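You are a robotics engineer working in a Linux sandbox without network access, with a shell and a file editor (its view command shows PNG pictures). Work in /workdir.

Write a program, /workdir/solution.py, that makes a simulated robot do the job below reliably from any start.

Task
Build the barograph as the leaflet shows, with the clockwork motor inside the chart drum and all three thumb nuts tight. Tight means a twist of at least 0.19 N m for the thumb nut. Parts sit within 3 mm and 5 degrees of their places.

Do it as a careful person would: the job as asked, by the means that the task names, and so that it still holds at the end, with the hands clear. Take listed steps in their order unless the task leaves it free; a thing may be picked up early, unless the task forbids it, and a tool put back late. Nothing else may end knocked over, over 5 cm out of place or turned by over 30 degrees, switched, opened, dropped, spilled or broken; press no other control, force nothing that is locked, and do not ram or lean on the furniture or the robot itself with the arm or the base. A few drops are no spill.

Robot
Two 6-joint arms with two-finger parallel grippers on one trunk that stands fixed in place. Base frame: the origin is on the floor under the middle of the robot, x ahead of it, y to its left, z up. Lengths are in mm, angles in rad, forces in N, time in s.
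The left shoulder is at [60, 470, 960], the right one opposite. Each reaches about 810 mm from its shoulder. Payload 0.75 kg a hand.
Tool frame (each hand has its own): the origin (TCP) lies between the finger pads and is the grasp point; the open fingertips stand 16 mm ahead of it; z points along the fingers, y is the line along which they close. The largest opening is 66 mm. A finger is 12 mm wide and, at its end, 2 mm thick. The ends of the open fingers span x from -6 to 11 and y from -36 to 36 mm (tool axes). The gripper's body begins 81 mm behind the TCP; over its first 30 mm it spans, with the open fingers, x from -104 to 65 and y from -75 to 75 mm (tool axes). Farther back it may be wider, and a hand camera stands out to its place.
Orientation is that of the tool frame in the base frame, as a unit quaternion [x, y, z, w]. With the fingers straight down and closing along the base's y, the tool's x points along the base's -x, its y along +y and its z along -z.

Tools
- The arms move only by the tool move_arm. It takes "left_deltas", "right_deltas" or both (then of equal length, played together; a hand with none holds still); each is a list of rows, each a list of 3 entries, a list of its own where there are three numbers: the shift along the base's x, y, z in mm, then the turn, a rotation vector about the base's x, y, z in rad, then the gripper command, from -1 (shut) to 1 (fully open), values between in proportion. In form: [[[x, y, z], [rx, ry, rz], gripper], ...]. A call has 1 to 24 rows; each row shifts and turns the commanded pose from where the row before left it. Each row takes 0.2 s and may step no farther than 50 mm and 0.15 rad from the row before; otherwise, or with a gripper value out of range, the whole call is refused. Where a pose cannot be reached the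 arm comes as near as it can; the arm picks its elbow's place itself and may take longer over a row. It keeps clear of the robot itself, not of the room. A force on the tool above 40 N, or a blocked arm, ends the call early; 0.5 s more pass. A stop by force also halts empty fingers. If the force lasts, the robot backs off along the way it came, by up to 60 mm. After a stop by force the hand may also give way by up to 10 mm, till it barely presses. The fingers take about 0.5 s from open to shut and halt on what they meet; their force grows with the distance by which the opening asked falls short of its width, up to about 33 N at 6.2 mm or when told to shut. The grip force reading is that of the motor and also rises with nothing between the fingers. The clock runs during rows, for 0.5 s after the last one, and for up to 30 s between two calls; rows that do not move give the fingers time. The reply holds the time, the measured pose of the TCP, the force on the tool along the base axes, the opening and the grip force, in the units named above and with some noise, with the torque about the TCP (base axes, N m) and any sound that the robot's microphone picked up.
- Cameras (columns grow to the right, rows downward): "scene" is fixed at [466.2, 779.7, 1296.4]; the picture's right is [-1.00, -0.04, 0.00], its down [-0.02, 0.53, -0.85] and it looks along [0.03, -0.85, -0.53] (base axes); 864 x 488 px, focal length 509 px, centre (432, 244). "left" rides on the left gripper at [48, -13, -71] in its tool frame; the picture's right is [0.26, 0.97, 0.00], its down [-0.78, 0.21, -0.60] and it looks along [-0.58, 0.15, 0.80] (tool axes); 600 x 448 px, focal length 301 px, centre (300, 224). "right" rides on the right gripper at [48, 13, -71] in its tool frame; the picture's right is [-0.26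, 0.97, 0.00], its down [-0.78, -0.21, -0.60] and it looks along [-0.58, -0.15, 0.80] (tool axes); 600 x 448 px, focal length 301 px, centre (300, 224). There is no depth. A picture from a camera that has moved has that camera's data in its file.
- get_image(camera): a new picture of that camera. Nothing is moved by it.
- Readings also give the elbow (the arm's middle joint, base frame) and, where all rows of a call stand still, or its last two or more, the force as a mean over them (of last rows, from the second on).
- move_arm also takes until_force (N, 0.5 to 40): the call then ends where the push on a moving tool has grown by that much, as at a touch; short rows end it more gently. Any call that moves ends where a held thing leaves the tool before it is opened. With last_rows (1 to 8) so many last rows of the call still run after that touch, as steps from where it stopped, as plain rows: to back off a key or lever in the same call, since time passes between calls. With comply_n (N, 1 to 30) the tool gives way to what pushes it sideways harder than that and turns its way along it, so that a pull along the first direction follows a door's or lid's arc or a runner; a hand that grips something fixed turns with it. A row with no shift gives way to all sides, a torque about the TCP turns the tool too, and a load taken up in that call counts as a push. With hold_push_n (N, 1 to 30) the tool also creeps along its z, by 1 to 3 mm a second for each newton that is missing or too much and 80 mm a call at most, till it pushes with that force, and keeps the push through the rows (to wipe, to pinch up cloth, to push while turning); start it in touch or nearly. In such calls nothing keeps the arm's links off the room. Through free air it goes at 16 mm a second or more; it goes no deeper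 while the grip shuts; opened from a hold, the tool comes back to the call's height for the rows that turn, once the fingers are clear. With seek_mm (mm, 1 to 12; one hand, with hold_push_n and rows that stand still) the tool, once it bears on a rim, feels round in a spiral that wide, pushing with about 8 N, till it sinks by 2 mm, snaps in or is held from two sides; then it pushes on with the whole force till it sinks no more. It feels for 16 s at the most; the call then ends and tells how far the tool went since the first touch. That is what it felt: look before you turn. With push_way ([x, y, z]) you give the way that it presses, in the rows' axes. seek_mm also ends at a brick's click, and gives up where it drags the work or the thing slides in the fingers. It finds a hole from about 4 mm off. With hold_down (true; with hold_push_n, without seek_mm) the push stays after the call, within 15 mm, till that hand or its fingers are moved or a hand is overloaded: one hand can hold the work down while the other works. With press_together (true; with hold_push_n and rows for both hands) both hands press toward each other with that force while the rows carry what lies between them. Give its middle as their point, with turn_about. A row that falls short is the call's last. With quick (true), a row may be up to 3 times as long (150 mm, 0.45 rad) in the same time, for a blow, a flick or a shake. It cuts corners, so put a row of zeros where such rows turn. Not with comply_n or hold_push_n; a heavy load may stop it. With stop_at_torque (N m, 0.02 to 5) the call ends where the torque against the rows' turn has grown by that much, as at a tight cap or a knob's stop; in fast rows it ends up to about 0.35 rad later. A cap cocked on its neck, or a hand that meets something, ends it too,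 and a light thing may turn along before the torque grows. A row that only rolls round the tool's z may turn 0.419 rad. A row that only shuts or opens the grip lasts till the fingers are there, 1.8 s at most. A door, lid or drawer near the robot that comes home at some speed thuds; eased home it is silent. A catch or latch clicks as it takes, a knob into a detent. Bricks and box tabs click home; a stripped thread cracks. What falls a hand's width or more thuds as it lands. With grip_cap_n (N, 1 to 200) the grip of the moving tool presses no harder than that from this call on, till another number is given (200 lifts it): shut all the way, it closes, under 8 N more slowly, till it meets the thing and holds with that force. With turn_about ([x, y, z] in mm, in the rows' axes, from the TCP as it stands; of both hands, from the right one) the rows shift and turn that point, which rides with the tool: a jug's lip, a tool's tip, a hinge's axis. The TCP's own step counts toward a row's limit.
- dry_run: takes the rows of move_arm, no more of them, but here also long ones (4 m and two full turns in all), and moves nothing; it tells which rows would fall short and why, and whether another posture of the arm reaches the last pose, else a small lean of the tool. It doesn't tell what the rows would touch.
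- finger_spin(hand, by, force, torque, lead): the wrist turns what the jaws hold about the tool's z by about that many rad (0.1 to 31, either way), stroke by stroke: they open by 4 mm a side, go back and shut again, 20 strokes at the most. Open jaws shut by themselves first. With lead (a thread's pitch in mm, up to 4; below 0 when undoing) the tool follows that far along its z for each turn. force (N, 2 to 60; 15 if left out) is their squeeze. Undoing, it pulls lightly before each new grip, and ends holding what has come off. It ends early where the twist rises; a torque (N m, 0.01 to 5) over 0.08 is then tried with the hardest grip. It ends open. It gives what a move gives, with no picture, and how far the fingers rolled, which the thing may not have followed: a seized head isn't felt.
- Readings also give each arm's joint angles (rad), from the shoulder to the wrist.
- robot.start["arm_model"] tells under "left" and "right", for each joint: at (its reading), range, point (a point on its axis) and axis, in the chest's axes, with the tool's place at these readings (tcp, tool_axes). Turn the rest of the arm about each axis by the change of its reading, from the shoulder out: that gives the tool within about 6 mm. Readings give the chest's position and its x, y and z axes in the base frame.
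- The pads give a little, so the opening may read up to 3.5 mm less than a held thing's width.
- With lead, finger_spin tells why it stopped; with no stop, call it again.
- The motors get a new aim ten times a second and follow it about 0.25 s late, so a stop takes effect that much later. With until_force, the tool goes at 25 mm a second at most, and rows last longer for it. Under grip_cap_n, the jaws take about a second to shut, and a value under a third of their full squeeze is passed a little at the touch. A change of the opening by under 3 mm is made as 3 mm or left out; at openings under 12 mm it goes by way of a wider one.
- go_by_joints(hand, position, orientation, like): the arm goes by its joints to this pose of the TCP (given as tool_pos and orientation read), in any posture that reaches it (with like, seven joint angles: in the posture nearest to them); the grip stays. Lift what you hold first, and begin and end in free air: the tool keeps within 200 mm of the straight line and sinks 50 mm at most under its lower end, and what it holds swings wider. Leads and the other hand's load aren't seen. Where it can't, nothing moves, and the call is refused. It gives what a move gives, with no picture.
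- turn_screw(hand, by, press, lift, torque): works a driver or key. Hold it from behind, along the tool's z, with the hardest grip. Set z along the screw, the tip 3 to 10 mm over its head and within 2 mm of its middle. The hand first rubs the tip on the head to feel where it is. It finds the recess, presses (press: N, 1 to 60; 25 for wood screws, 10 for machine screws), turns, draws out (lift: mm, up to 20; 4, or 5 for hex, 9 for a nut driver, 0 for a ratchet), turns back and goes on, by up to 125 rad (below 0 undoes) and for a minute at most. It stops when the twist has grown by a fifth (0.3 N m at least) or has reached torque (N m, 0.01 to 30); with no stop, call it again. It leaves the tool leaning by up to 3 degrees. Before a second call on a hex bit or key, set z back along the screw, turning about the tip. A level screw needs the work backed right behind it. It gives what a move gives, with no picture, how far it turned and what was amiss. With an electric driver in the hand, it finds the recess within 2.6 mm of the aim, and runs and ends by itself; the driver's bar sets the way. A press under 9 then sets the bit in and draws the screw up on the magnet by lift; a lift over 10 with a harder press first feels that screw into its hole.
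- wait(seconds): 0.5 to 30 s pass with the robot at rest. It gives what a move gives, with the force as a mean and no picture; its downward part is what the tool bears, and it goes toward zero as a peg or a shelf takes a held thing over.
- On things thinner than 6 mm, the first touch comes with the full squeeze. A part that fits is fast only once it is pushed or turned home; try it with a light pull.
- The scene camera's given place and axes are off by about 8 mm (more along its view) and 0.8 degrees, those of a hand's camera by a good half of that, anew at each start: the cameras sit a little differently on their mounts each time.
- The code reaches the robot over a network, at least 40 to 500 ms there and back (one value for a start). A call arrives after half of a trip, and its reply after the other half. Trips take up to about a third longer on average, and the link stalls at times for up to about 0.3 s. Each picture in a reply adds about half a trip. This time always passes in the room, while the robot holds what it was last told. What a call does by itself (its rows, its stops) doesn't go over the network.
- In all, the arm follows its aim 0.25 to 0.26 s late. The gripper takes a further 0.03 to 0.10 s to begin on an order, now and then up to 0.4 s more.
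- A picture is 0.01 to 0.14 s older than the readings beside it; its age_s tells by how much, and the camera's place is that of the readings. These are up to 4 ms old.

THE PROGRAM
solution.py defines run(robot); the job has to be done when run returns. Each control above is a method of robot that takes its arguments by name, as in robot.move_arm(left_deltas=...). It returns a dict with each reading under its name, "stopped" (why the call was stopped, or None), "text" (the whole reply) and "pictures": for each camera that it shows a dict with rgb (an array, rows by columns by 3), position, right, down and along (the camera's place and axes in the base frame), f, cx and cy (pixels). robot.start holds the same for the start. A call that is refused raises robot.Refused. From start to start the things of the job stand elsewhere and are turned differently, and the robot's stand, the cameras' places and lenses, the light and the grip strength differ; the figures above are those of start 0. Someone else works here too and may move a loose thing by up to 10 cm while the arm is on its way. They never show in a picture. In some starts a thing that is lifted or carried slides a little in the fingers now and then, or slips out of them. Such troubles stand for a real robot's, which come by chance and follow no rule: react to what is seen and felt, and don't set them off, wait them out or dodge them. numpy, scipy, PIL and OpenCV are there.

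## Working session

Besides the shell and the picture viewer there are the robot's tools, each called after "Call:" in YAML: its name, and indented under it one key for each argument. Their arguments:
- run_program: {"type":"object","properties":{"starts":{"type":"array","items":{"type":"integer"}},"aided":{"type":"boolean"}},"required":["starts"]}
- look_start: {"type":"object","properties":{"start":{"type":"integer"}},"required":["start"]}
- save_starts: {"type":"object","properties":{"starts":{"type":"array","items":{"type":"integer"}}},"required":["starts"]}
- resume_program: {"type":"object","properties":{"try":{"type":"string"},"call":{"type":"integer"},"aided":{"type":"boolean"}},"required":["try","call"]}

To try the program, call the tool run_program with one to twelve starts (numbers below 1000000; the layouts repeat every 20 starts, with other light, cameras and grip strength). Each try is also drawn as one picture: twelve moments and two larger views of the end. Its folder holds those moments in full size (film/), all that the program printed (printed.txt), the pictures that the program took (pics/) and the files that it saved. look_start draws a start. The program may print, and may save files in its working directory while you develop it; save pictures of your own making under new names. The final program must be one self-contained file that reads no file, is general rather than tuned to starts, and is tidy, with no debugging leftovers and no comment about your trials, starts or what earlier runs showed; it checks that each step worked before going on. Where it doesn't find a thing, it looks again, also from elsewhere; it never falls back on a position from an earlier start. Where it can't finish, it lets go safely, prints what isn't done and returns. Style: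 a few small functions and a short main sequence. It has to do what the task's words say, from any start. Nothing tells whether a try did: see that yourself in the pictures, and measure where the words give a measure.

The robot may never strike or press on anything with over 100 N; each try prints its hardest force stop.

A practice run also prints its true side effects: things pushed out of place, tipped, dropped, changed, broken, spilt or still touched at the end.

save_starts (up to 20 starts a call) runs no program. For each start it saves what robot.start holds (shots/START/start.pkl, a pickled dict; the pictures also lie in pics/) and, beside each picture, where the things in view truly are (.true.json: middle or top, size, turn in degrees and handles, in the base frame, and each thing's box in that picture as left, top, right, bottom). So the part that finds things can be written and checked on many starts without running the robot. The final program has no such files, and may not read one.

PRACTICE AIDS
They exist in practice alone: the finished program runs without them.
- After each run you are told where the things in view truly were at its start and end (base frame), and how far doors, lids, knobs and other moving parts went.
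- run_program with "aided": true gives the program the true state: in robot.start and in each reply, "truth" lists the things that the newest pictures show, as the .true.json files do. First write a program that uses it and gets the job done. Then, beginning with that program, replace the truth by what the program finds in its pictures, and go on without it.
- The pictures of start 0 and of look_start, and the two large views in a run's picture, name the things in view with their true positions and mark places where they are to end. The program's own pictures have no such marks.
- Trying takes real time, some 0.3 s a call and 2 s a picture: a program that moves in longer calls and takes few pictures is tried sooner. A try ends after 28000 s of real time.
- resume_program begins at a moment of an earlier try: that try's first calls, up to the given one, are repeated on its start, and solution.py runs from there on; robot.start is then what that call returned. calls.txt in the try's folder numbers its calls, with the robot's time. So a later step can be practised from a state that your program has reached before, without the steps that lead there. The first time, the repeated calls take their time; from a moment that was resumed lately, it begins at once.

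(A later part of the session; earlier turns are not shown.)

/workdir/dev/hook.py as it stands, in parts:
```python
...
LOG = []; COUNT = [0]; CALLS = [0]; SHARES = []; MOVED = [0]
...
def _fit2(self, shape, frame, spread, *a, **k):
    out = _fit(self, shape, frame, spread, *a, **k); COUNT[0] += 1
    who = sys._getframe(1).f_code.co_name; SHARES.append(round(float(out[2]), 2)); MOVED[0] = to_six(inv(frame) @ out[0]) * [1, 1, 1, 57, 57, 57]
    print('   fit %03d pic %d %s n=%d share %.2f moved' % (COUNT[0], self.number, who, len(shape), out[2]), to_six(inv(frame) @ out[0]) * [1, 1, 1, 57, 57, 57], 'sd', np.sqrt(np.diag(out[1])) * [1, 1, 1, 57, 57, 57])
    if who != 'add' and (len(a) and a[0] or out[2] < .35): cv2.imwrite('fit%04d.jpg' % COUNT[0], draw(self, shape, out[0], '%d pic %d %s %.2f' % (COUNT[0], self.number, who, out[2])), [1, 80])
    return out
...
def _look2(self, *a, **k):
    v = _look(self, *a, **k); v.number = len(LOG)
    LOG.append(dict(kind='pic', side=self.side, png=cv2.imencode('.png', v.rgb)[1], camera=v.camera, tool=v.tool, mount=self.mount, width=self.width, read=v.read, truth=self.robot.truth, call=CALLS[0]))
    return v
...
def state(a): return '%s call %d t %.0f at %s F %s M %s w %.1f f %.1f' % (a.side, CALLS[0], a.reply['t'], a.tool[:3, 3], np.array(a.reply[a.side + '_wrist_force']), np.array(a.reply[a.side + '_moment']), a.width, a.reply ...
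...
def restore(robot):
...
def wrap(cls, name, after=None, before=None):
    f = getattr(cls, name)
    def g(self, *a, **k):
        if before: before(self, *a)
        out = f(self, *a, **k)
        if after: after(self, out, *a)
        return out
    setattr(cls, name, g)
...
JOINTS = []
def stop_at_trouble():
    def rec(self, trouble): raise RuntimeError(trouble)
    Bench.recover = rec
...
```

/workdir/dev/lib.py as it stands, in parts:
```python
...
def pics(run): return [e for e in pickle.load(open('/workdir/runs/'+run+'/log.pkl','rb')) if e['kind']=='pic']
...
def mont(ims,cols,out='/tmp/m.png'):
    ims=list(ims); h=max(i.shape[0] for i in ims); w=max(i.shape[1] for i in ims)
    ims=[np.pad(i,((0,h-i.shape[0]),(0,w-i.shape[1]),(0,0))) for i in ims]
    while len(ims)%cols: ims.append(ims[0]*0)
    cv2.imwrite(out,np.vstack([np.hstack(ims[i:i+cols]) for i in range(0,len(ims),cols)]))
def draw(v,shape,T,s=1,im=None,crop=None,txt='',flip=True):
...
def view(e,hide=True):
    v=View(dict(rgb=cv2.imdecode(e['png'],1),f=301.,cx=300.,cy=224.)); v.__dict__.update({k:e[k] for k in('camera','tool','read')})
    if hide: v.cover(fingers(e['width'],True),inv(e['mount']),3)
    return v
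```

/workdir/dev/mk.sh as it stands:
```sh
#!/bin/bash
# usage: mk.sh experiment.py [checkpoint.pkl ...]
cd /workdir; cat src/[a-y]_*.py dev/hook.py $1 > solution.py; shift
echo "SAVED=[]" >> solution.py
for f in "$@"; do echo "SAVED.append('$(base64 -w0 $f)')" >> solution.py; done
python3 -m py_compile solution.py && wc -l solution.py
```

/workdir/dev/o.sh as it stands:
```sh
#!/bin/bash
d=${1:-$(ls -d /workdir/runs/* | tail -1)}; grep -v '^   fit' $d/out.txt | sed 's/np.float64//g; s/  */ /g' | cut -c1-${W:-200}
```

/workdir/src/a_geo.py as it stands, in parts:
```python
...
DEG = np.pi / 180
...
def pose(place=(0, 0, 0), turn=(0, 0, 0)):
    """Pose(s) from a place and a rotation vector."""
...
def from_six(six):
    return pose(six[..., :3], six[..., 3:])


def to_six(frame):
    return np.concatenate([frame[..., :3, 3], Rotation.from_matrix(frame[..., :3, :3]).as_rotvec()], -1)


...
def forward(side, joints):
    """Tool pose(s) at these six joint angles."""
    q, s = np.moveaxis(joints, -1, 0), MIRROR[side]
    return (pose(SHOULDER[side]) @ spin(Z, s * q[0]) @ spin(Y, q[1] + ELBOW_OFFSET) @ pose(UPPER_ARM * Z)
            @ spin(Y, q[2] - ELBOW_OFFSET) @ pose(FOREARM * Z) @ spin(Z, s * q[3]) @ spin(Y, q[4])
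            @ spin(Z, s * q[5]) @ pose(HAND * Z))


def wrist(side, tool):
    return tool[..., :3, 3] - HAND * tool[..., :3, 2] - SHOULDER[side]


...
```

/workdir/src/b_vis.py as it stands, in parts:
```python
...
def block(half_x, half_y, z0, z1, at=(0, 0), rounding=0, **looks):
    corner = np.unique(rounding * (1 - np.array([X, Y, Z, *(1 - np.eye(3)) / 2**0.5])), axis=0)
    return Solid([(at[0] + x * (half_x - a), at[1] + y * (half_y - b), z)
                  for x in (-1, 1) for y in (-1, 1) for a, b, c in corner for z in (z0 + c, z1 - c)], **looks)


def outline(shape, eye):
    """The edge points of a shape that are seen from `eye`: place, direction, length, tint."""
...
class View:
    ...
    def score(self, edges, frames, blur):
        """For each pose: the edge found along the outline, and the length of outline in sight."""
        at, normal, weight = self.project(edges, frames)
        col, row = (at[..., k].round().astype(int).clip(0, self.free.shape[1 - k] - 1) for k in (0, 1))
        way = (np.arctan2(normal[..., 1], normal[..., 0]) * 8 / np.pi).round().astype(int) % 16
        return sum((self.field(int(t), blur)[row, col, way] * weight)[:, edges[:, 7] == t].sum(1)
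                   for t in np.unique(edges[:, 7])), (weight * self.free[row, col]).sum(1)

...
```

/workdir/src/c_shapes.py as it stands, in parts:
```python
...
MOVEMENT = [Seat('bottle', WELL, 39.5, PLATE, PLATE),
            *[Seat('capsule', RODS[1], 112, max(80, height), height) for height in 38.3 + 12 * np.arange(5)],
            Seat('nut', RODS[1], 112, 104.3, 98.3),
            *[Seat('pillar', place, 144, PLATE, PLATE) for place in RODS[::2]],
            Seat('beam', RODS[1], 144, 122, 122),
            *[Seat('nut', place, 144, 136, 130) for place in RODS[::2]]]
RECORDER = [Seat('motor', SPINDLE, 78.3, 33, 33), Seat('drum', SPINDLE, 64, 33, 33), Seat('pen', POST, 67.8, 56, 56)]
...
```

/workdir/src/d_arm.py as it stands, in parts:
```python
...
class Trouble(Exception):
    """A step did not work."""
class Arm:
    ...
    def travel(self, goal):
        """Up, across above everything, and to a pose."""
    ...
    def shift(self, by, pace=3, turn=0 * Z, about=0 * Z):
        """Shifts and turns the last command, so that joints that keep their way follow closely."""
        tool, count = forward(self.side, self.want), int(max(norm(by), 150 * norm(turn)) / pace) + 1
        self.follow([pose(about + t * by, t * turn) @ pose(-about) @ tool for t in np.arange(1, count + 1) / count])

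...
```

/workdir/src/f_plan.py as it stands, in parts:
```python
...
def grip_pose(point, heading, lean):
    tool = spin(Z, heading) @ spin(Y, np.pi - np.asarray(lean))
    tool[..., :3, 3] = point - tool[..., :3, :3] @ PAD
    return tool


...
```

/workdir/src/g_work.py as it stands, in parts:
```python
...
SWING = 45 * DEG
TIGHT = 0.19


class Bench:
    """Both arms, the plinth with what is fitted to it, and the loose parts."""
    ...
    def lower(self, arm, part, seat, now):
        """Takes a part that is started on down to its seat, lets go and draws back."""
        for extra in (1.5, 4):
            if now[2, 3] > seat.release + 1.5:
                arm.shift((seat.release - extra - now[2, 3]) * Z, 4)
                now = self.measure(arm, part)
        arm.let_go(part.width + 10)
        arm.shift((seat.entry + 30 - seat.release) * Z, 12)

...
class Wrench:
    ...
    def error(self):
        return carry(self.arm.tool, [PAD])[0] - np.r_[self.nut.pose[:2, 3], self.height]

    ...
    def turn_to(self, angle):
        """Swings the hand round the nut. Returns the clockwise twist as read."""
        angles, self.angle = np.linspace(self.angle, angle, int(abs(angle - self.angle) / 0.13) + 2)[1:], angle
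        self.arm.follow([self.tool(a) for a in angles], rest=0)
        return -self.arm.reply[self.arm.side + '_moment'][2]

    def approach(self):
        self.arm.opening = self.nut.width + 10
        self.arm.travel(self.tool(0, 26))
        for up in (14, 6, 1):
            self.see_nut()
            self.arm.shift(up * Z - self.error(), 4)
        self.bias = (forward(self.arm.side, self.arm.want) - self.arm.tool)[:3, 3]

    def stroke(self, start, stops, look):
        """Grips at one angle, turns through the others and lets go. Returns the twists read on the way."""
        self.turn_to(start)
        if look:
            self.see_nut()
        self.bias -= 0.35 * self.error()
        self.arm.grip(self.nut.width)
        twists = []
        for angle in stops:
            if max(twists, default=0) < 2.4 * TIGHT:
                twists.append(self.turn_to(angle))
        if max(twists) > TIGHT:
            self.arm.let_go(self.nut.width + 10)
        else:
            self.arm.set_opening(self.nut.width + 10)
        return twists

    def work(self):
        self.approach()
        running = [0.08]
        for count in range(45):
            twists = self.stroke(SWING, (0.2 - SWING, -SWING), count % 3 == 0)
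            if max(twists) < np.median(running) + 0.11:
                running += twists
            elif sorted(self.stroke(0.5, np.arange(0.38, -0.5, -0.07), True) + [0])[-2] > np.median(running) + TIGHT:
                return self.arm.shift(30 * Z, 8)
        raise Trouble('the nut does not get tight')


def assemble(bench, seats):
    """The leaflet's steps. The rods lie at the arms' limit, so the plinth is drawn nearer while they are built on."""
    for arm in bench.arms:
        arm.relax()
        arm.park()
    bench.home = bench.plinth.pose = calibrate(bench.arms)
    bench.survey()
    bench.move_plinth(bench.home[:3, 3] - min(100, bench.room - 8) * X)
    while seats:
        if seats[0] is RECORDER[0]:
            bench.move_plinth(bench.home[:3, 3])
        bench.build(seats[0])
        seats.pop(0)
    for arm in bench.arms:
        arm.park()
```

```bash
cd /workdir; cat > dev/t.py <<'E'
from lib import *
for run in ('025_start0','024_start9'):
    J=pickle.load(open('/workdir/runs/'+run+'/joints.pkl','rb')); last={}
    n=0; E=[]
    for j in J:
        p=last.get(j['side']); last[j['side']]=j
        if p is None: continue
        if j['who'][1] in('shift',) and ('steer' in j['who'] or 'pick' in j['who']):
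            F=lambda q: forward(j['side'],q)
            dw=(F(j['want'])-F(p['want']))[:3,3]; dj=(F(j['joints'])-F(p['joints']))[:3,3]
            rw=to_six(F(j['want'])@inv(F(p['want'])))[3:]; rj=to_six(F(j['joints'])@inv(F(p['joints'])))[3:]
            flips=''.join(str(k+1) for k in range(6) if j['rising'][k]!=p['rising'][k])
            o=wrist(j['side'],F(j['joints']))*[1,1,0]; r=norm(o); o/=r; R=np.array([o,np.cross(Z,o),Z])
            E.append((len(flips),*(R@(dj-dw)),*(R@(rj-rw)*1e3)))
            n+=1
            if n<45: print(j['call'],j['who'][2],'r%3d'%r,'%-6s'%flips,R@dw,'err',R@(dj-dw),R@(rj-rw)*1e3)
    E=np.array(E); print(E[E[:,0]==0].std(0),E[E[:,0]>0].std(0))
E
python3 dev/t.py
```

```text
201 pick r504 1      [ -0.16  -1.3  -15.53] err [-0.44 -1.53  0.07] [ 0.89 -0.48  2.74]
203 pick r504 1      [  0.38   1.3  -15.87] err [ 0.46 -1.34  0.28] [-0.02 -0.91 -2.13]
204 pick r503        [-0.48  1.34 -5.28] err [0.16 0.36 0.01] [ 2.1  -1.49 -2.1 ]
205 pick r504        [-0.19 -0.39 -3.02] err [0.01 1.03 0.24] [0.31 0.99 2.28]
207 pick r504 23456  [-0.  0. 12.] err [ 0.25 -0.56 -0.58] [-3.22  1.21 -2.91]
208 pick r503        [ 0.  0. 24.] err [-1.15  0.11  0.52] [-1.47 -0.06 -1.66]
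214 steer r583 1      [-0.97 -1.81 -9.75] err [ 0.47 -0.14 -1.24] [0.12 2.04 7.56]
216 steer r581 2      [-2.23 -2.03 -7.84] err [-0.18  0.57  1.14] [-0.97  0.93 -2.14]
218 steer r579 2      [-0.8  -2.28 -8.28] err [-1.13  0.07 -2.15] [-1.26 -2.66  0.85]
220 steer r579        [-0.28 -0.85 -2.38] err [-0.4   0.13 -1.83] [ 2.84  5.85 -3.56]
222 steer r579        [-0.18 -1.02 -1.53] err [-0.04 -0.59  1.64] [-0.93 -0.88 -3.16]
241 pick r467 1      [  0.49  -1.55 -14.98] err [-1.27  0.02 -0.38] [-1.35  1.65 -1.27]
243 pick r468        [  1.41   0.02 -15.42] err [ 0.4  -1.02  0.8 ] [0.14 0.52 2.31]
244 pick r468 1      [-0.41  1.02 -5.8 ] err [-0.12 -1.06  0.95] [ 2.23 -0.11 -4.12]
245 pick r468        [ 0.15  1.04 -3.93] err [0.4  0.6  0.81] [-1.38 -4.44  2.16]
247 pick r467 23456  [ 0. -0. 12.] err [-3.84 -0.03 -4.26] [ 0.07 15.02 -2.48]
248 pick r469        [ 0.  0. 24.] err [1.78 0.13 0.  ] [-4.   -4.85 -4.75]
253 steer r582 23     [ -3.2   -2.74 -10.72] err [-1.18  0.42 -2.19] [-0.01  0.25 -3.  ]
255 steer r582 2      [-0.51 -2.49 -6.97] err [ 0.5  -0.97  1.18] [4.49 0.9  0.54]
257 steer r580 2      [-1.94 -0.52 -7.95] err [ 0.27 -0.36 -0.69] [0.19 0.11 1.64]
259 steer r579        [-1.15 -1.19 -3.72] err [-0.05  0.74  0.4 ] [0.11 0.05 0.78]
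261 steer r578        [-0.67 -1.25 -4.25] err [0.44 0.11 1.55] [-1.23 -4.58 -0.06]
278 pick r491 3      [  1.4    0.99 -14.68] err [ 1.47 -1.21  0.34] [-1.43 -2.44 -7.14]
280 pick r490        [ -1.51   1.07 -16.13] err [-0.14 -0.09  0.47] [4.77 2.1  2.62]
281 pick r490        [ 0.17  0.04 -5.49] err [-0.68  0.23 -0.15] [-1.56  0.27  2.35]
282 pick r491        [ 0.69 -0.22 -2.84] err [1.15 0.33 0.34] [ 1.97 -0.31 -1.97]
284 pick r492 23456  [ 0.  0. 12.] err [-1.94  0.6  -2.5 ] [-0.77  1.76  6.91]
285 pick r492        [-0.  0. 24.] err [0.22 0.42 0.36] [-1.32  0.96  0.67]
291 steer r586 13     [-0.71 -2.85 -7.25] err [-0.48  1.05 -2.72] [ 4.64 -0.11  0.59]
293 steer r584 2      [-1.76 -3.33 -5.87] err [ 0.77 -1.17  3.5 ] [ 0.55 -3.98  0.93]
295 steer r581        [ -1.61  -0.46 -10.74] err [-0.58  0.07  1.69] [-0.37 -1.79  4.09]
297 steer r582 2      [-0.57 -1.24 -6.04] err [-0.08 -0.27 -3.29] [-4.28  4.06 -6.55]
299 steer r581 2      [-0.72  0.07 -0.26] err [ 0.41 -2.71  2.65] [-1.31 -4.44 -0.61]
301 steer r580 1      [-0.38  2.36 -2.86] err [-0.31  1.85 -0.41] [ 3.03 -2.75 -0.68]
303 steer r581 12346  [ 0.46 -2.08  0.11] err [ 0.41  1.53 -1.59] [5.33 1.66 2.9 ]
305 steer r581 25     [-0.19 -1.31  1.99] err [ 0.45 -1.21  2.51] [-1.57 -2.66 -1.72]
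311 steer r584 12     [2.99 4.77 7.21] err [-0.01 -1.02 -0.14] [-2.35  4.78  1.96]
313 steer r580 23456  [-1.46 -0.51 -6.6 ] err [0.88 0.76 0.73] [ 3.8  -2.87  3.62]
315 steer r577 1      [-1.9  -1.84 -5.3 ] err [-0.06  1.41  0.29] [-0.98 -5.5  -0.35]
317 steer r576        [-0.6  -1.9  -4.02] err [-0.7  -0.45  0.37] [0.12 0.23 0.8 ]
334 pick r455 3      [  0.82  -0.41 -13.33] err [2.4  0.45 0.96] [ 1.18 -9.03 -0.58]
336 pick r453 13     [ -2.5   -0.58 -16.77] err [ 0.13 -0.14  0.47] [ 0.23  3.41 -0.03]
337 pick r452 3      [-0.1   0.14 -5.47] err [ 0.52 -0.37 -0.04] [ 0.78 -4.54 -5.41]
338 pick r451        [-0.59  0.36 -2.96] err [ 0.21 -0.14  0.4 ] [-0.3  -3.37  3.58]
[0.   0.82 0.61 1.35 2.36 3.08 2.61] [1.52 1.11 0.92 1.75 2.66 4.82 3.23]
90 pick r555 13     [  2.35   1.46 -16.23] err [0.35 1.08 1.86] [  3.12 -11.79   1.42]
92 pick r556 136    [ -0.26  -1.51 -18.21] err [-1.22  0.15 -2.26] [-5.97  9.45  0.61]
93 pick r558 3      [ 1.32 -0.09 -2.73] err [1.83 0.32 0.45] [ 2.11 -3.73  2.45]
94 pick r556 23     [-1.87 -0.34 -3.45] err [-1.28 -0.15 -0.67] [-2.61  3.62 -0.81]
96 pick r556 35     [-0. -0. 12.] err [-1.05 -0.26 -4.7 ] [ 5.2  11.07 -2.03]
97 pick r556 4      [ 0. -0. 24.] err [ 0.72 -0.18  0.32] [-3.18 -2.85 -0.14]
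102 steer r569 146    [-0.64 -3.03 -7.7 ] err [ 1.62  1.05 -1.01] [-1.04  1.65  1.33]
104 steer r565 2      [-2.88 -3.59 -7.69] err [-0.97 -0.06 -1.6 ] [-0.19 -0.12 -0.99]
106 steer r565 2      [ 0.19 -1.41 -5.81] err [-1.63  0.66 -1.91] [-0.15  6.52  0.39]
108 steer r566 3      [ 1.02 -1.71 -2.8 ] err [1.83 0.3  4.83] [  1.29 -10.35  -0.5 ]
110 steer r561 23     [-2.78 -1.23 -8.36] err [-1.27 -0.8  -1.84] [-0.2  -0.06 -0.96]
112 steer r563 12356  [1.52 1.1  1.58] err [-0.09  0.16 -0.48] [ 1.7   2.67 -1.28]
129 pick r511 146    [  1.15  -1.69 -16.15] err [ 1.64  0.79 -0.47] [-0.7  -0.1   1.24]
131 pick r509        [ -1.81  -0.54 -18.33] err [-0.24 -0.22 -0.9 ] [ 1.4   2.04 -0.59]
132 pick r510        [ 0.27  0.21 -4.1 ] err [ 0.34 -0.61  1.2 ] [ 0.06 -1.97 -0.12]
133 pick r509 16     [-0.36  0.61 -4.2 ] err [ 0.46 -0.61  1.69] [-1.36 -2.38 -2.77]
135 pick r510 235    [ 0.  0. 12.] err [-2.31  0.78 -6.82] [ 3.52 14.79 -0.23]
136 pick r508        [ 0.  0. 24.] err [-0.89 -0.25 -1.16] [-1.38 -2.48  0.27]
141 steer r564 46     [ 0.6  -2.77 -7.8 ] err [-0.46  1.65 -1.82] [-2.62  3.33 -2.97]
143 steer r562 2      [-0.56 -3.67 -8.01] err [ 0.33 -1.38  0.45] [ 1.22 -5.97  1.38]
145 steer r560        [-1.93 -0.43 -7.41] err [-0.64  0.39 -1.19] [1.06 2.82 0.29]
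147 steer r560 2      [ 0.35 -1.56 -2.77] err [-1.11  0.44 -3.13] [ 1.93  0.18 -0.78]
149 steer r560        [-0.04 -1.5  -0.91] err [0.49 0.03 1.12] [-1.29 -2.51 -0.31]
166 pick r462        [ -0.07  -0.18 -15.86] err [ 0.83  0.05 -0.07] [ 0.45 -7.41 -4.18]
168 pick r462        [ -0.95  -0.14 -24.42] err [0.16 0.23 0.74] [ 4.07  3.7  11.02]
169 pick r462        [-0.15 -0.27 -5.73] err [ 0.27  0.33 -0.97] [-1.52  1.54 -0.25]
170 pick r462        [-0.26 -0.31 -2.04] err [-0.44  0.31  0.43] [-0.08  0.   -0.09]
172 pick r462 235    [ 0.  0. 12.] err [ 1.06 -0.06 -0.22] [-0.13 -5.64 -1.08]
173 pick r460        [-0.  0. 24.] err [-2.27  0.18 -1.58] [ 2.45  4.12 -0.37]
178 steer r542 1      [ -0.49  -2.76 -10.66] err [-0.16  1.64 -3.23] [1.47 0.61 7.09]
180 steer r550 35     [-0.51 -3.97 -6.26] err [ 0.93 -0.45  2.24] [-0.86 -2.35  0.97]
182 steer r555        [-2.14 -1.57 -8.94] err [ 0.16 -0.53  0.07] [-1.72 -0.04  0.25]
184 steer r555 35     [-0.59 -0.53 -4.44] err [-0.64  0.33 -0.53] [2.74 2.93 0.19]
186 steer r555        [ 0.29 -1.66 -2.93] err [ 0.08 -0.08 -1.38] [-2.66  0.02 -0.03]
[0.   0.79 0.32 0.97 1.87 3.11 3.38] [1.   1.2  0.73 2.41 2.48 6.24 2.04]
```

```bash
cd /workdir; cat > dev/x9.py <<'E'
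def main(robot):
    b, seats = restore(robot)
    a = b.arms[0]
    a.travel(grip_pose(np.array([510, -60, 930.]), -75 * DEG, 48 * DEG))
    o = wrist('left', a.tool) * [1, 1, 0]; print('r', norm(o)); o /= norm(o); R = np.array([o, np.cross(Z, o), Z])
    d = -(Z + .3 * o + .25 * np.cross(Z, o))
    a.shift(8 * d)
    for step, n in ((0, 4), (.3, 16), (1.5, 8), (0, 2)):
        for i in range(n):
            a.shift(step * d)
            print(step, R @ (a.tool - forward('left', a.want))[:3, 3], R @ to_six(a.tool @ inv(forward('left', a.want)))[3:] * 1e3, (a.joints - a.want) * 1e3, (np.array(a.reply['left_joint angles'])[[0,1,3,4,5,6]] - (a.joints - a.offsets)) * 1e3, a.reply['left_joint angles'][2])
    print(a.reply['text'])
E
dev/mk.sh dev/x9.py runs/023_start0/cp_02.pkl; (sleep 25; ps aux --sort=-%cpu | head -8 | cut -c1-200 > /tmp/ps.txt) > /dev/null 2>&1 &
```

```text
1143 solution.py
```

Call:
resume_program:
  try: "023_start0"
  call: 196

```text
start 0: the program ran to its end; ended at 474 s after 32 calls; force stops 0; side effects: none; picture: runs/026_start0/film.png
truly, at the start (base frame, mm): aneroid capsule middle [478.0, 215.0, 754.0], turned -89.0 degrees; aneroid capsule middle [477.0, 285.0, 754.0], turned -89.0 degrees; aneroid capsule middle [553.0, 216.0, 754.0], turned -89.0 degrees; aneroid capsule middle [552.0, 286.0, 754.0], turned -89.0 degrees; aneroid capsule middle [552.0, 356.0, 754.0], turned -89.0 degrees; brass pillar middle [672.0, -322.0, 794.0], turned -93.0 degrees; brass pillar middle [669.0, -382.0, 794.0], turned -93.0 degrees; cross beam middle [529.0, -379.0, 760.0], turned -93.0 degrees; clockwork motor middle [658.0, 217.0, 772.0], turned -89.0 degrees; chart drum middle [657.0, 327.0, 796.0], turned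 -89.0 degrees; pen arm middle [595.0, -398.0, 770.0], turned -93.0 degrees; ink bottle middle [460.0, -445.0, 771.0], turned -93.0 degrees; thumb nut middle [468.0, -310.0, 755.0], turned -93.0 degrees; thumb nut middle [464.0, -370.0, 755.0], turned -93.0 degrees; thumb nut middle [477.0, 358.0, 755.0], turned -89.0 degrees; barograph plinth middle [592.0, -50.0, 812.0], turned -90.0 degrees
truly, at the end (base frame, mm): aneroid capsule middle [478.0, 215.0, 754.0], turned -89.0 degrees; aneroid capsule middle [477.0, 285.0, 754.0], turned -89.0 degrees; aneroid capsule middle [553.0, 216.0, 754.0], turned -89.0 degrees; aneroid capsule middle [552.0, 286.0, 754.0], turned -89.0 degrees; aneroid capsule middle [516.0, -74.0, 784.0], turned -80.0 degrees; brass pillar middle [670.0, -322.0, 794.0], turned -94.0 degrees; brass pillar middle [667.0, -382.0, 794.0], turned -94.0 degrees; cross beam middle [527.0, -378.0, 760.0], turned -94.0 degrees; clockwork motor middle [658.0, 217.0, 772.0], turned -89.0 degrees; chart drum middle [657.0, 327.0, 796.0], turned -89.0 degrees; pen arm middle [593.0, -398.0, 770.0], turned -94.0 degrees; ink bottle middle [542.0, -177.0, 793.0], turned -28.0 degrees; thumb nut middle [466.0, -309.0, 755.0], turned -94.0 degrees; thumb nut middle [462.0, -369.0, 755.0], turned -94.0 degrees; thumb nut middle [477.0, 358.0, 755.0], turned -89.0 degrees; barograph plinth middle [496.0, -50.0, 812.0], turned -90.0 degrees
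```

```bash
cd /workdir; W=250 dev/o.sh; cat /tmp/ps.txt
```

```text
r 560.4168836829166
0 [-0.18 1.38 -2.1 ] [ 1.96 1.19 -1.22] [-2.28 1.93 2.46 2.25 -0.78 -6.49] [-1.13 1.24 -3.57 0.28 3.12 -1.65] 0.0
0 [-0.18 1.38 -2.1 ] [ 1.96 1.19 -1.22] [-2.28 1.93 2.46 2.25 -0.78 -6.49] [-1.13 1.24 -3.57 0.28 3.12 -1.65] 0.0
0 [-0.18 1.38 -2.1 ] [ 1.96 1.19 -1.22] [-2.28 1.93 2.46 2.25 -0.78 -6.49] [-1.13 1.24 -3.57 0.28 3.12 -1.65] 0.0
0 [-0.18 1.38 -2.1 ] [ 1.96 1.19 -1.22] [-2.28 1.93 2.46 2.25 -0.78 -6.49] [-1.13 1.24 -1.57 0.28 3.12 -1.65] 0.0
0.3 [-0.08 1.33 -2.51] [ 1.97 1.21 -1.13] [-2.16 2.74 2.28 2.49 -1.41 -6.78] [-1.38 0.61 -2.75 -0.61 3.78 -0.51] 0.0
0.3 [ 0.01 1.41 -2.61] [ 1.98 1.21 -1.08] [-2.3 3.29 1.58 2.45 -1.24 -6.75] [-1.38 0.24 -2.41 0.78 2.65 -0.69] 0.0
0.3 [-0.24 1.57 -2.31] [ 1.99 1.2 -1. ] [-2.57 1.75 3.47 2.81 -1.43 -7.3 ] [-1.24 1.95 -3.65 1.76 3.86 -1.28] 0.0
0.3 [-0.14 1.66 -2.41] [ 2. 1.2 -0.94] [-2.7 2.3 2.78 2.77 -1.26 -7.27] [-1.24 1.58 -2.3 1.14 2.73 -0.46] 0.0
0.3 [-0.05 1.73 -2.11] [ 2. 1.2 -0.94] [-2.84 2.47 1.44 2.11 -0.23 -6.42] [-1.24 1.58 -2.3 1.14 2.73 -0.46] 0.0
0.3 [ 0.04 1.81 -1.81] [ 2. 1.2 -0.94] [-2.98 2.64 0.1 1.45 0.79 -5.56] [-1.24 1.58 -2.3 1.14 2.73 -0.46] 0.0
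0.3 [-0.21 1.84 -2.01] [ 2.01 1.2 -0.79] [-3. 1.57 2.82 2.41 -0.61 -6.84] [-1.36 2.82 -4.35 0.53 3.15 -0.32] 0.0
0.3 [-0.11 1.93 -1.99] [ 0.19 0.96 -1.39] [-3.73 2.28 1.97 5.51 0.27 -8.94] [-0.76 2.26 -4.83 -3.24 2.29 0.63] 0.0
0.3 [-0.02 2. -1.69] [ 0.19 0.96 -1.39] [-3.87 2.45 0.65 4.85 1.29 -8.08] [-0.76 2.26 -4.83 -3.24 2.29 0.63] 0.0
0.3 [-0.43 1.47 -2.13] [ 2.05 1.26 -0.54] [-2.27 0.58 5.03 2.48 -2.11 -6.72] [-0.49 3.29 -2.54 0.47 2.71 -0.87] 0.0
0.3 [-0.34 1.55 -1.83] [ 2.05 1.26 -0.54] [-2.41 0.74 3.72 1.81 -1.1 -5.86] [-0.49 3.29 -2.54 0.47 2.71 -0.87] 0.0
0.3 [-0.17 1.57 -1.7 ] [ 0.35 0.18 -2.29] [-3.25 1.67 2.43 6.05 0. -9.97] [ 0.21 2.52 -2.57 -2.43 0.63 2.1 ] 0.0
0.3 [-0.08 1.64 -1.4 ] [ 0.35 0.18 -2.29] [-3.38 1.82 1.12 5.38 1.02 -9.12] [ 0.21 2.52 -2.57 -2.43 0.63 2.1 ] 0.0
0.3 [ 0. 1.71 -1.43] [ 2.05 1.27 -0.49] [-2.69 2.02 -0.06 0.32 1.06 -3.92] [-0.62 2.48 -0.7 3.97 0.6 -4.23] 0.0
0.3 [ 0.16 1.19 -1.11] [ 0.53 -1.55 -1.62] [-2.37 1.55 1.36 5.16 -1.34 -8.62] [ 0.93 3.1 -3.42 -1.54 2.01 1.32] 0.0
0.3 [ 0.18 1.3 -1. ] [ 1.14 0.29 -3.68] [-2.9 3.22 -3.12 3.16 3.84 -7.4 ] [ 1.33 1.58 1.75 -0.21 -2.16 0.96] 0.0
1.5 [-0.49 0.61 -2.15] [ 2.74 3.29 -1.96] [-0.89 1.93 1.52 -1.07 1.21 -2.88] [-0.37 1.58 -2.33 1.65 0.49 -2.25] 0.0
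1.5 [-0.15 1.17 -2.45] [ 2.78 3.27 -1.69] [-1.82 3.76 -0.91 -1.06 2.06 -3.13] [-0.11 0.42 0.73 2.23 -1.39 -1.66] 0.0
1.5 [-0.44 1.54 -2.36] [ 2.83 3.27 -1.34] [-2.4 2.19 1.74 -0.23 1.32 -4.35] [-0.22 2.61 -1.2 0.98 -0.7 -1.09] 0.0
1.5 [-0.46 1.48 -2.47] [ 2.88 3.32 -1.03] [-2.2 2.13 2.22 -0.4 0.72 -4.05] [-1.1 1.24 -0.87 1.68 -0.19 -2.03] 0.0
1.5 [-0.2 1.57 -2.19] [2.31 1.51 1.27] [-1.98 1.4 3.58 0.26 -2.64 -3.47] [ 0. 2.49 -3.35 0.53 3.03 -2.22] 0.0
1.5 [-0.38 1.33 -2.3 ] [ 2.97 3.41 -0.48] [-1.8 2.22 1.39 -1.77 0.81 -2.09] [-0.86 0.15 -0.19 3.04 -1.59 -2.2 ] 0.0
1.5 [-0.6 1.23 -2.48] [ 1.34 2.37 -1.87] [-2.31 1.59 4.1 3.8 -0.32 -7.85] [ 0.96 1.22 0.13 -3.09 -0.67 0.98] 0.0
1.5 [-1.13 1.24 -2.33] [3.1 3.5 0.26] [-1.42 -1.26 8.03 -0.44 -2.32 -3.63] [-0.62 1.45 -1.67 3.55 -0.92 -2.8 ] 0.0
0 [-1.13 1.24 -2.33] [3.1 3.5 0.26] [-1.42 -1.26 8.03 -0.44 -2.32 -3.63] [-0.62 1.45 -1.67 3.55 -0.92 -2.8 ] 0.0
0 [-1.13 1.24 -2.33] [3.1 3.5 0.26] [-1.42 -1.26 8.03 -0.44 -2.32 -3.63] [-0.62 1.45 -1.67 3.55 -0.92 -2.8 ] 0.0
t: 473.8
left_tool_pos: [493.9, -54.9, 905.0]
left_orientation: [0.585, 0.711, -0.222, 0.322]
left_wrist_force: [13.4, -13.2, -0.8]
left_mean force: [14.49, -12.89, -1.82]
left_moment: [0.21, 0.15, -0.15]
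left_grip_width: 65.5
left_finger_force: 0.1
left_joint angles: [0.775, 0.831, 0.0, 0.991, 0.606, 0.677, -0.955]
left_elbow: [247.2, 287.0, 1118.0]
right_tool_pos: [338.3, -404.4, 1002.2]
right_orientation: [-0.06, 0.992, -0.044, 0.103]
right_wrist_force: [8.3, 4.1, 1.6]
right_mean force: [7.58, 3.2, 1.12]
right_moment: [0.14, -0.22, 0.01]
right_grip_width: 65.9
right_finger_force: 0.0
right_joint angles: [0.328, -0.337, 0.0, 2.129, -0.15, 1.176, 0.253]
right_elbow: [19.0, -484.0, 1263.0]
left joints allow a turn about the tool's z of: [2.094, -4.014]
chest position: [-0.0, -0.0, 960.1]
chest axes: [[1.0, 0.0, 0.0], [0.0, 1.0, 0.0], [0.0, 0.0, 1.0]]
real 28 s cpu 0 s calls 228 pics 0
USER       PID %CPU %MEM    VSZ   RSS TTY      STAT START   TIME COMMAND
root         1  0.1  0.3  65616 13352 ?        S<Ll 10:58   1:10 /process_api --firecracker-init --addr 0.0.0.0:2024 --max-ws-buffer-size 32768 --block-local-connections --log-vsock-port 5002 --contro
root      5708  0.1  0.0      0     0 ?        I    20:59   0:00 [kdamond.0]
root      5063  0.0  0.0      0     0 ?        I    18:37   0:00 [kworker/1:0-mm_percpu_wq]
root      5075  0.0  0.0      0     0 ?        I    18:37   0:00 [kworker/0:0-events]
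root        43  0.0  0.0      0     0 ?        SN   10:58   0:01 [khugepaged]
root        41  0.0  0.0      0     0 ?        S    10:58   0:01 [kcompactd0]
```

```bash
cd /workdir; cat > dev/t.py <<'E'
from lib import *
ims=[]
for run in ('023_start0','023_start9'):
    cp=pickle.load(open('runs/%s/cp_survey85.pkl'%run,'rb')); P=cp['home']; V=[view(e) for e in pics(run)[14:26]]
    edge = [block(0.01, 260, -0.1, 0, show='top')]
    gaps = np.arange(20, 200)
    shifts = from_six(np.array([(-78 - gap, 0, 0, 0, 0, angle) for gap in gaps for angle in np.arange(-4, 4.1, .5) * DEG]))
    e=outline(edge,300*Z); print(len(e))
    M=np.array([v.score(e, inv(v.camera) @ pose(P[:3, 3]) @ shifts, 2)[0] for v in V]).reshape(12,len(gaps),-1)
    m=M.sum(0).max(1); print([(g,round(x,1)) for g,x in zip(gaps[::3].tolist(),m[::3].tolist())])
    print(M.max(2).argmax(1)+20,M.max((1,2)))
    for i in (0,5,6,11):
        im=draw(V[i],edge,inv(V[i].camera)@pose(P[:3,3]-190*X),flip=False); ims.append(draw(V[i],edge,inv(V[i].camera)@pose(P[:3,3]-230*X),im=im))
mont([cv2.resize(i,None,fx=.75,fy=.75) for i in ims],4)
E
python3 dev/t.py
```

```text
262
[(20, -9.5), (23, -4.1), (26, 0.0), (29, 1.6), (32, 2.2), (35, 2.6), (38, 3.6), (41, 3.5), (44, 3.1), (47, 1.9), (50, 3.3), (53, 3.2), (56, 3.8), (59, 3.3), (62, 1.9), (65, 2.8), (68, 2.7), (71, 8.5), (74, 11.7), (77, 8.7), (80, 10.1), (83, 10.4), (86, 9.0), (89, 8.9), (92, 20.6), (95, 14.8), (98, 7.5), (101, 9.4), (104, 9.7), (107, 9.2), (110, 8.7), (113, 7.1), (116, 3.8), (119, -0.1), (122, 0.0), (125, 0.1), (128, 0.2), (131, 0.2), (134, -0.3), (137, 4.3), (140, 7.7), (143, 11.9), (146, 19.4), (149, 29.3), (152, 113.6), (155, 65.4), (158, 36.8), (161, 33.8), (164, 35.2), (167, 8.9), (170, 3.7), (173, 6.3), (176, 3.5), (179, 5.1), (182, 6.7), (185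, 13.9), (188, 14.5), (191, 8.0), (194, 8.9), (197, 8.9)]
[152  56  23  24  20 152 155  21  33  20  20 152] [44.93  1.41  2.29  0.43  0.   22.94 37.56  3.16  2.54  0.    0.   31.96]
262
[(20, -4.9), (23, -2.0), (26, 1.2), (29, 3.5), (32, 4.8), (35, 2.1), (38, 16.9), (41, 22.6), (44, 25.5), (47, 27.4), (50, 27.0), (53, 22.7), (56, 26.0), (59, 24.5), (62, 27.0), (65, 19.6), (68, 21.2), (71, 18.5), (74, 12.6), (77, 5.7), (80, 5.0), (83, 5.1), (86, 2.6), (89, 9.3), (92, 13.2), (95, 13.9), (98, 13.3), (101, 13.4), (104, 12.5), (107, 13.0), (110, 11.7), (113, 11.5), (116, 10.6), (119, 8.5), (122, 6.7), (125, -0.0), (128, 0.1), (131, -0.1), (134, 1.5), (137, 6.9), (140, 11.9), (143, 14.4), (146, 15.9), (149, 77.6), (152, 87.7), (155, 39.6), (158, 26.4), (161, 51.1), (164, 17.3), (167, 14.4), (170, 3.2), (173, 2.3), (176, 3.7), (179, 8.1), (182, 12.2), (185, 12.2), (188, 10.6), (191, 7.6), (194, 8.5), (197, 6.2)]
[159  51  48  20  20 150 159  50  52  20  20 150] [35.87 10.96  9.38  0.    0.   30.54 30.2   3.74  2.61  1.31  0.   30.25]
```

View /tmp/m.png

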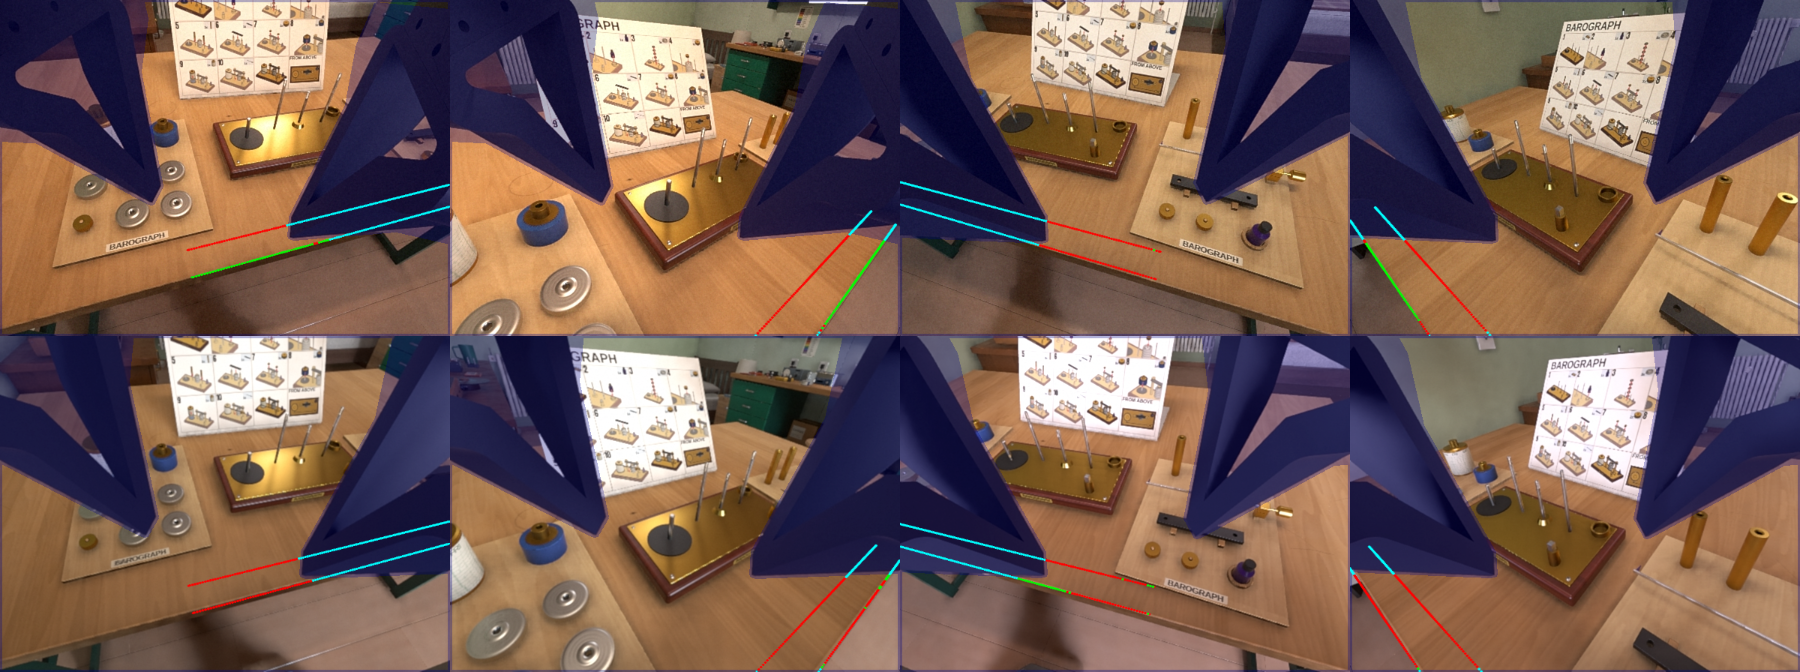

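```bash
cd /workdir; df -h . | tail -1; du -sh runs; du -sh runs/025_start0/* | sort -h | tail -4; python3 - <<'E'
s=open('src/g_work.py').read()
s=s.replace("return -self.arm.reply[self.arm.side + '_moment'][2]","return self.arm.reply[self.arm.side + '_moment'][2]")
s=s.replace("        self.bias -= 0.35 * self.error()\n","        self.bias -= 0.5 * (self.error() - self.error().clip(-1, 1))\n")
s=s.replace("min(100, bench.room - 8)","min(125, bench.room - 15)")
s=s.replace("if now[2, 3] > seat.release + 1.5:","if now[2, 3] > seat.release + 2.2:")
old=s[s.index("    def work(self):"):s.index("def assemble")]
new='''    def work(self):
        """Runs the nut down, then turns on in short steps till the twist, less the joints' friction, is enough."""
        self.approach()
        running, peaks = [0.08], []
        for count in range(40):
            twists = self.stroke(SWING, (0.2 - SWING, -SWING), count % 3 == 0)
            if max(twists) < np.median(running) + 0.11:
                running += twists
                continue
            peaks.append(sorted(self.stroke(0.5, np.arange(0.38, -0.5, -0.07), True))[-2:][0] - np.median(running))
            if peaks[-1] > TIGHT or (len(peaks) > 2 and max(peaks) > TIGHT - NUT_DRAG):
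                return self.arm.shift(30 * Z, 8)
        raise Trouble('the nut does not get tight')


'''
s=s.replace(old,new).replace("TIGHT = 0.19\n","TIGHT, NUT_DRAG = 0.19, 0.03\n")
open('src/g_work.py','w').write(s)
h=open('dev/hook.py').read()
h=h.replace("png=cv2.imencode('.png', v.rgb)[1]","png=cv2.imencode('.jpg', v.rgb, [1, 97, cv2.IMWRITE_JPEG_SAMPLING_FACTOR, cv2.IMWRITE_JPEG_SAMPLING_FACTOR_444])[1]")
h=h.replace("(len(a) and a[0] or out[2] < .35)","(who == 'confirm' or len(a) and a[0] and (out[2] < .4 or COUNT[0] % 8 < 2))")
h=h.replace("def stop_at_trouble():","""wrap(Bench, 'recover', before=lambda b, t: print('!! TROUBLE', t, 'pic', len(LOG), 'fit', COUNT[0], [state(a) for a in b.arms]))
wrap(Bench, 'build', before=lambda b, s: print('-- real %.0f cpu %.0f' % (time.time() - T0, time.process_time())))
T0 = time.time()
def stop_at_trouble():""")
open('dev/hook.py','w').write(h)
E
cat > dev/x10.py <<'E'
def main(robot):
    b, seats = Bench(robot), MOVEMENT + RECORDER
    rec = Bench.recover; n = [0]
    def limited(self, t):
        n[0] += 1
        if n[0] > 4: raise RuntimeError(t)
        rec(self, t)
    Bench.recover = limited
    assemble(b, seats)
    print('BUILT')
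E
dev/mk.sh dev/x10.py
```

```text
/dev/vda        252G  3.8G   78G   5% /
1017M	runs
1.4M	runs/025_start0/film.png
3.2M	runs/025_start0/film
36M	runs/025_start0/log.pkl
36M	runs/025_start0/pics
1146 solution.py
```

Call:
run_program:
  starts: [1,2,4,7,12,5]
  aided: true

```text
start 1: the simulator could not run this start; take another

start 2: the simulator could not run this start; take another

start 4: the program did not end by itself; ended at 156 s after 85 calls; force stops 0; side effects: none; picture: runs/027_start4/film.png
truly, at the start (base frame, mm): aneroid capsule middle [454.0, 205.0, 754.0], turned -90.0 degrees; aneroid capsule middle [454.0, 275.0, 754.0], turned -90.0 degrees; aneroid capsule middle [529.0, 205.0, 754.0], turned -90.0 degrees; aneroid capsule middle [529.0, 275.0, 754.0], turned -90.0 degrees; aneroid capsule middle [529.0, 345.0, 754.0], turned -90.0 degrees; brass pillar middle [631.0, -309.0, 794.0], turned -91.0 degrees; brass pillar middle [630.0, -369.0, 794.0], turned -91.0 degrees; cross beam middle [489.0, -371.0, 760.0], turned -91.0 degrees; clockwork motor middle [634.0, 205.0, 772.0], turned -90.0 degrees; chart drum middle [634.0, 315.0, 796.0], turned -90.0 degrees; pen arm middle [556.0, -387.0, 770.0], turned -91.0 degrees; ink bottle middle [423.0, -440.0, 771.0], turned -91.0 degrees; thumb nut middle [426.0, -305.0, 755.0], turned -91.0 degrees; thumb nut middle [425.0, -365.0, 755.0], turned -91.0 degrees; thumb nut middle [454.0, 348.0, 755.0], turned -90.0 degrees; barograph plinth middle [542.0, -50.0, 812.0], turned -90.0 degrees
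truly, at the end (base frame, mm): aneroid capsule middle [454.0, 205.0, 754.0], turned -90.0 degrees; aneroid capsule middle [454.0, 275.0, 754.0], turned -90.0 degrees; aneroid capsule middle [529.0, 205.0, 754.0], turned -90.0 degrees; aneroid capsule middle [529.0, 275.0, 754.0], turned -90.0 degrees; aneroid capsule middle [529.0, 345.0, 754.0], turned -90.0 degrees; brass pillar middle [631.0, -309.0, 794.0], turned -91.0 degrees; brass pillar middle [630.0, -369.0, 794.0], turned -91.0 degrees; cross beam middle [489.0, -371.0, 760.0], turned -91.0 degrees; clockwork motor middle [634.0, 205.0, 772.0], turned -90.0 degrees; chart drum middle [634.0, 315.0, 796.0], turned -90.0 degrees; pen arm middle [556.0, -387.0, 770.0], turned -91.0 degrees; ink bottle middle [423.0, -440.0, 771.0], turned -91.0 degrees; thumb nut middle [426.0, -305.0, 755.0], turned -91.0 degrees; thumb nut middle [425.0, -365.0, 755.0], turned -91.0 degrees; thumb nut middle [454.0, 348.0, 755.0], turned -90.0 degrees; barograph pen board middle [524.0, -382.0, 757.0], turned -91.0 degrees

start 7: the simulator could not run this start; take another

start 12: the program ran to its end; ended at 3382 s after 1389 calls; force stops 0; side effects: none; picture: runs/027_start12/film.png
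truly, at the start (base frame, mm): aneroid capsule middle [470.0, 212.0, 754.0], turned -90.0 degrees; aneroid capsule middle [470.0, 282.0, 754.0], turned -90.0 degrees; aneroid capsule middle [545.0, 212.0, 754.0], turned -90.0 degrees; aneroid capsule middle [545.0, 282.0, 754.0], turned -90.0 degrees; aneroid capsule middle [545.0, 352.0, 754.0], turned -90.0 degrees; brass pillar middle [655.0, -292.0, 794.0], turned -86.0 degrees; brass pillar middle [660.0, -352.0, 794.0], turned -86.0 degrees; cross beam middle [521.0, -367.0, 760.0], turned -86.0 degrees; clockwork motor middle [650.0, 212.0, 772.0], turned -90.0 degrees; chart drum middle [650.0, 322.0, 796.0], turned -90.0 degrees; pen arm middle [589.0, -377.0, 770.0], turned -86.0 degrees; ink bottle middle [461.0, -442.0, 771.0], turned -86.0 degrees; thumb nut middle [451.0, -307.0, 755.0], turned -86.0 degrees; thumb nut middle [455.0, -367.0, 755.0], turned -86.0 degrees; thumb nut middle [470.0, 355.0, 755.0], turned -90.0 degrees; barograph plinth middle [592.0, -50.0, 812.0], turned -90.0 degrees
truly, at the end (base frame, mm): aneroid capsule middle [605.0, -79.0, 832.0], turned 172.0 degrees; aneroid capsule middle [605.0, -79.0, 796.0], turned -99.0 degrees; aneroid capsule middle [605.0, -78.0, 820.0], turned 170.0 degrees; aneroid capsule middle [605.0, -79.0, 808.0], turned -99.0 degrees; aneroid capsule middle [605.0, -79.0, 784.0], turned -96.0 degrees; brass pillar middle [596.0, -135.0, 816.0], turned -75.0 degrees; brass pillar middle [613.0, -21.0, 816.0], turned -56.0 degrees; cross beam middle [604.0, -79.0, 866.0], turned -99.0 degrees; chart drum middle [606.0, 51.0, 821.0], turned -94.0 degrees; pen arm middle [543.0, -64.0, 810.0], turned -99.0 degrees; thumb nut middle [613.0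, -21.0, 877.0], turned -115.0 degrees; thumb nut middle [604.0, -79.0, 845.0], turned -88.0 degrees; thumb nut middle [595.0, -136.0, 877.0], turned -30.0 degrees; barograph pen board middle [554.0, -375.0, 757.0], turned -86.0 degrees; barograph drum board middle [564.0, 278.0, 752.0], turned -90.0 degrees

start 5: the simulator could not run this start; take another
```

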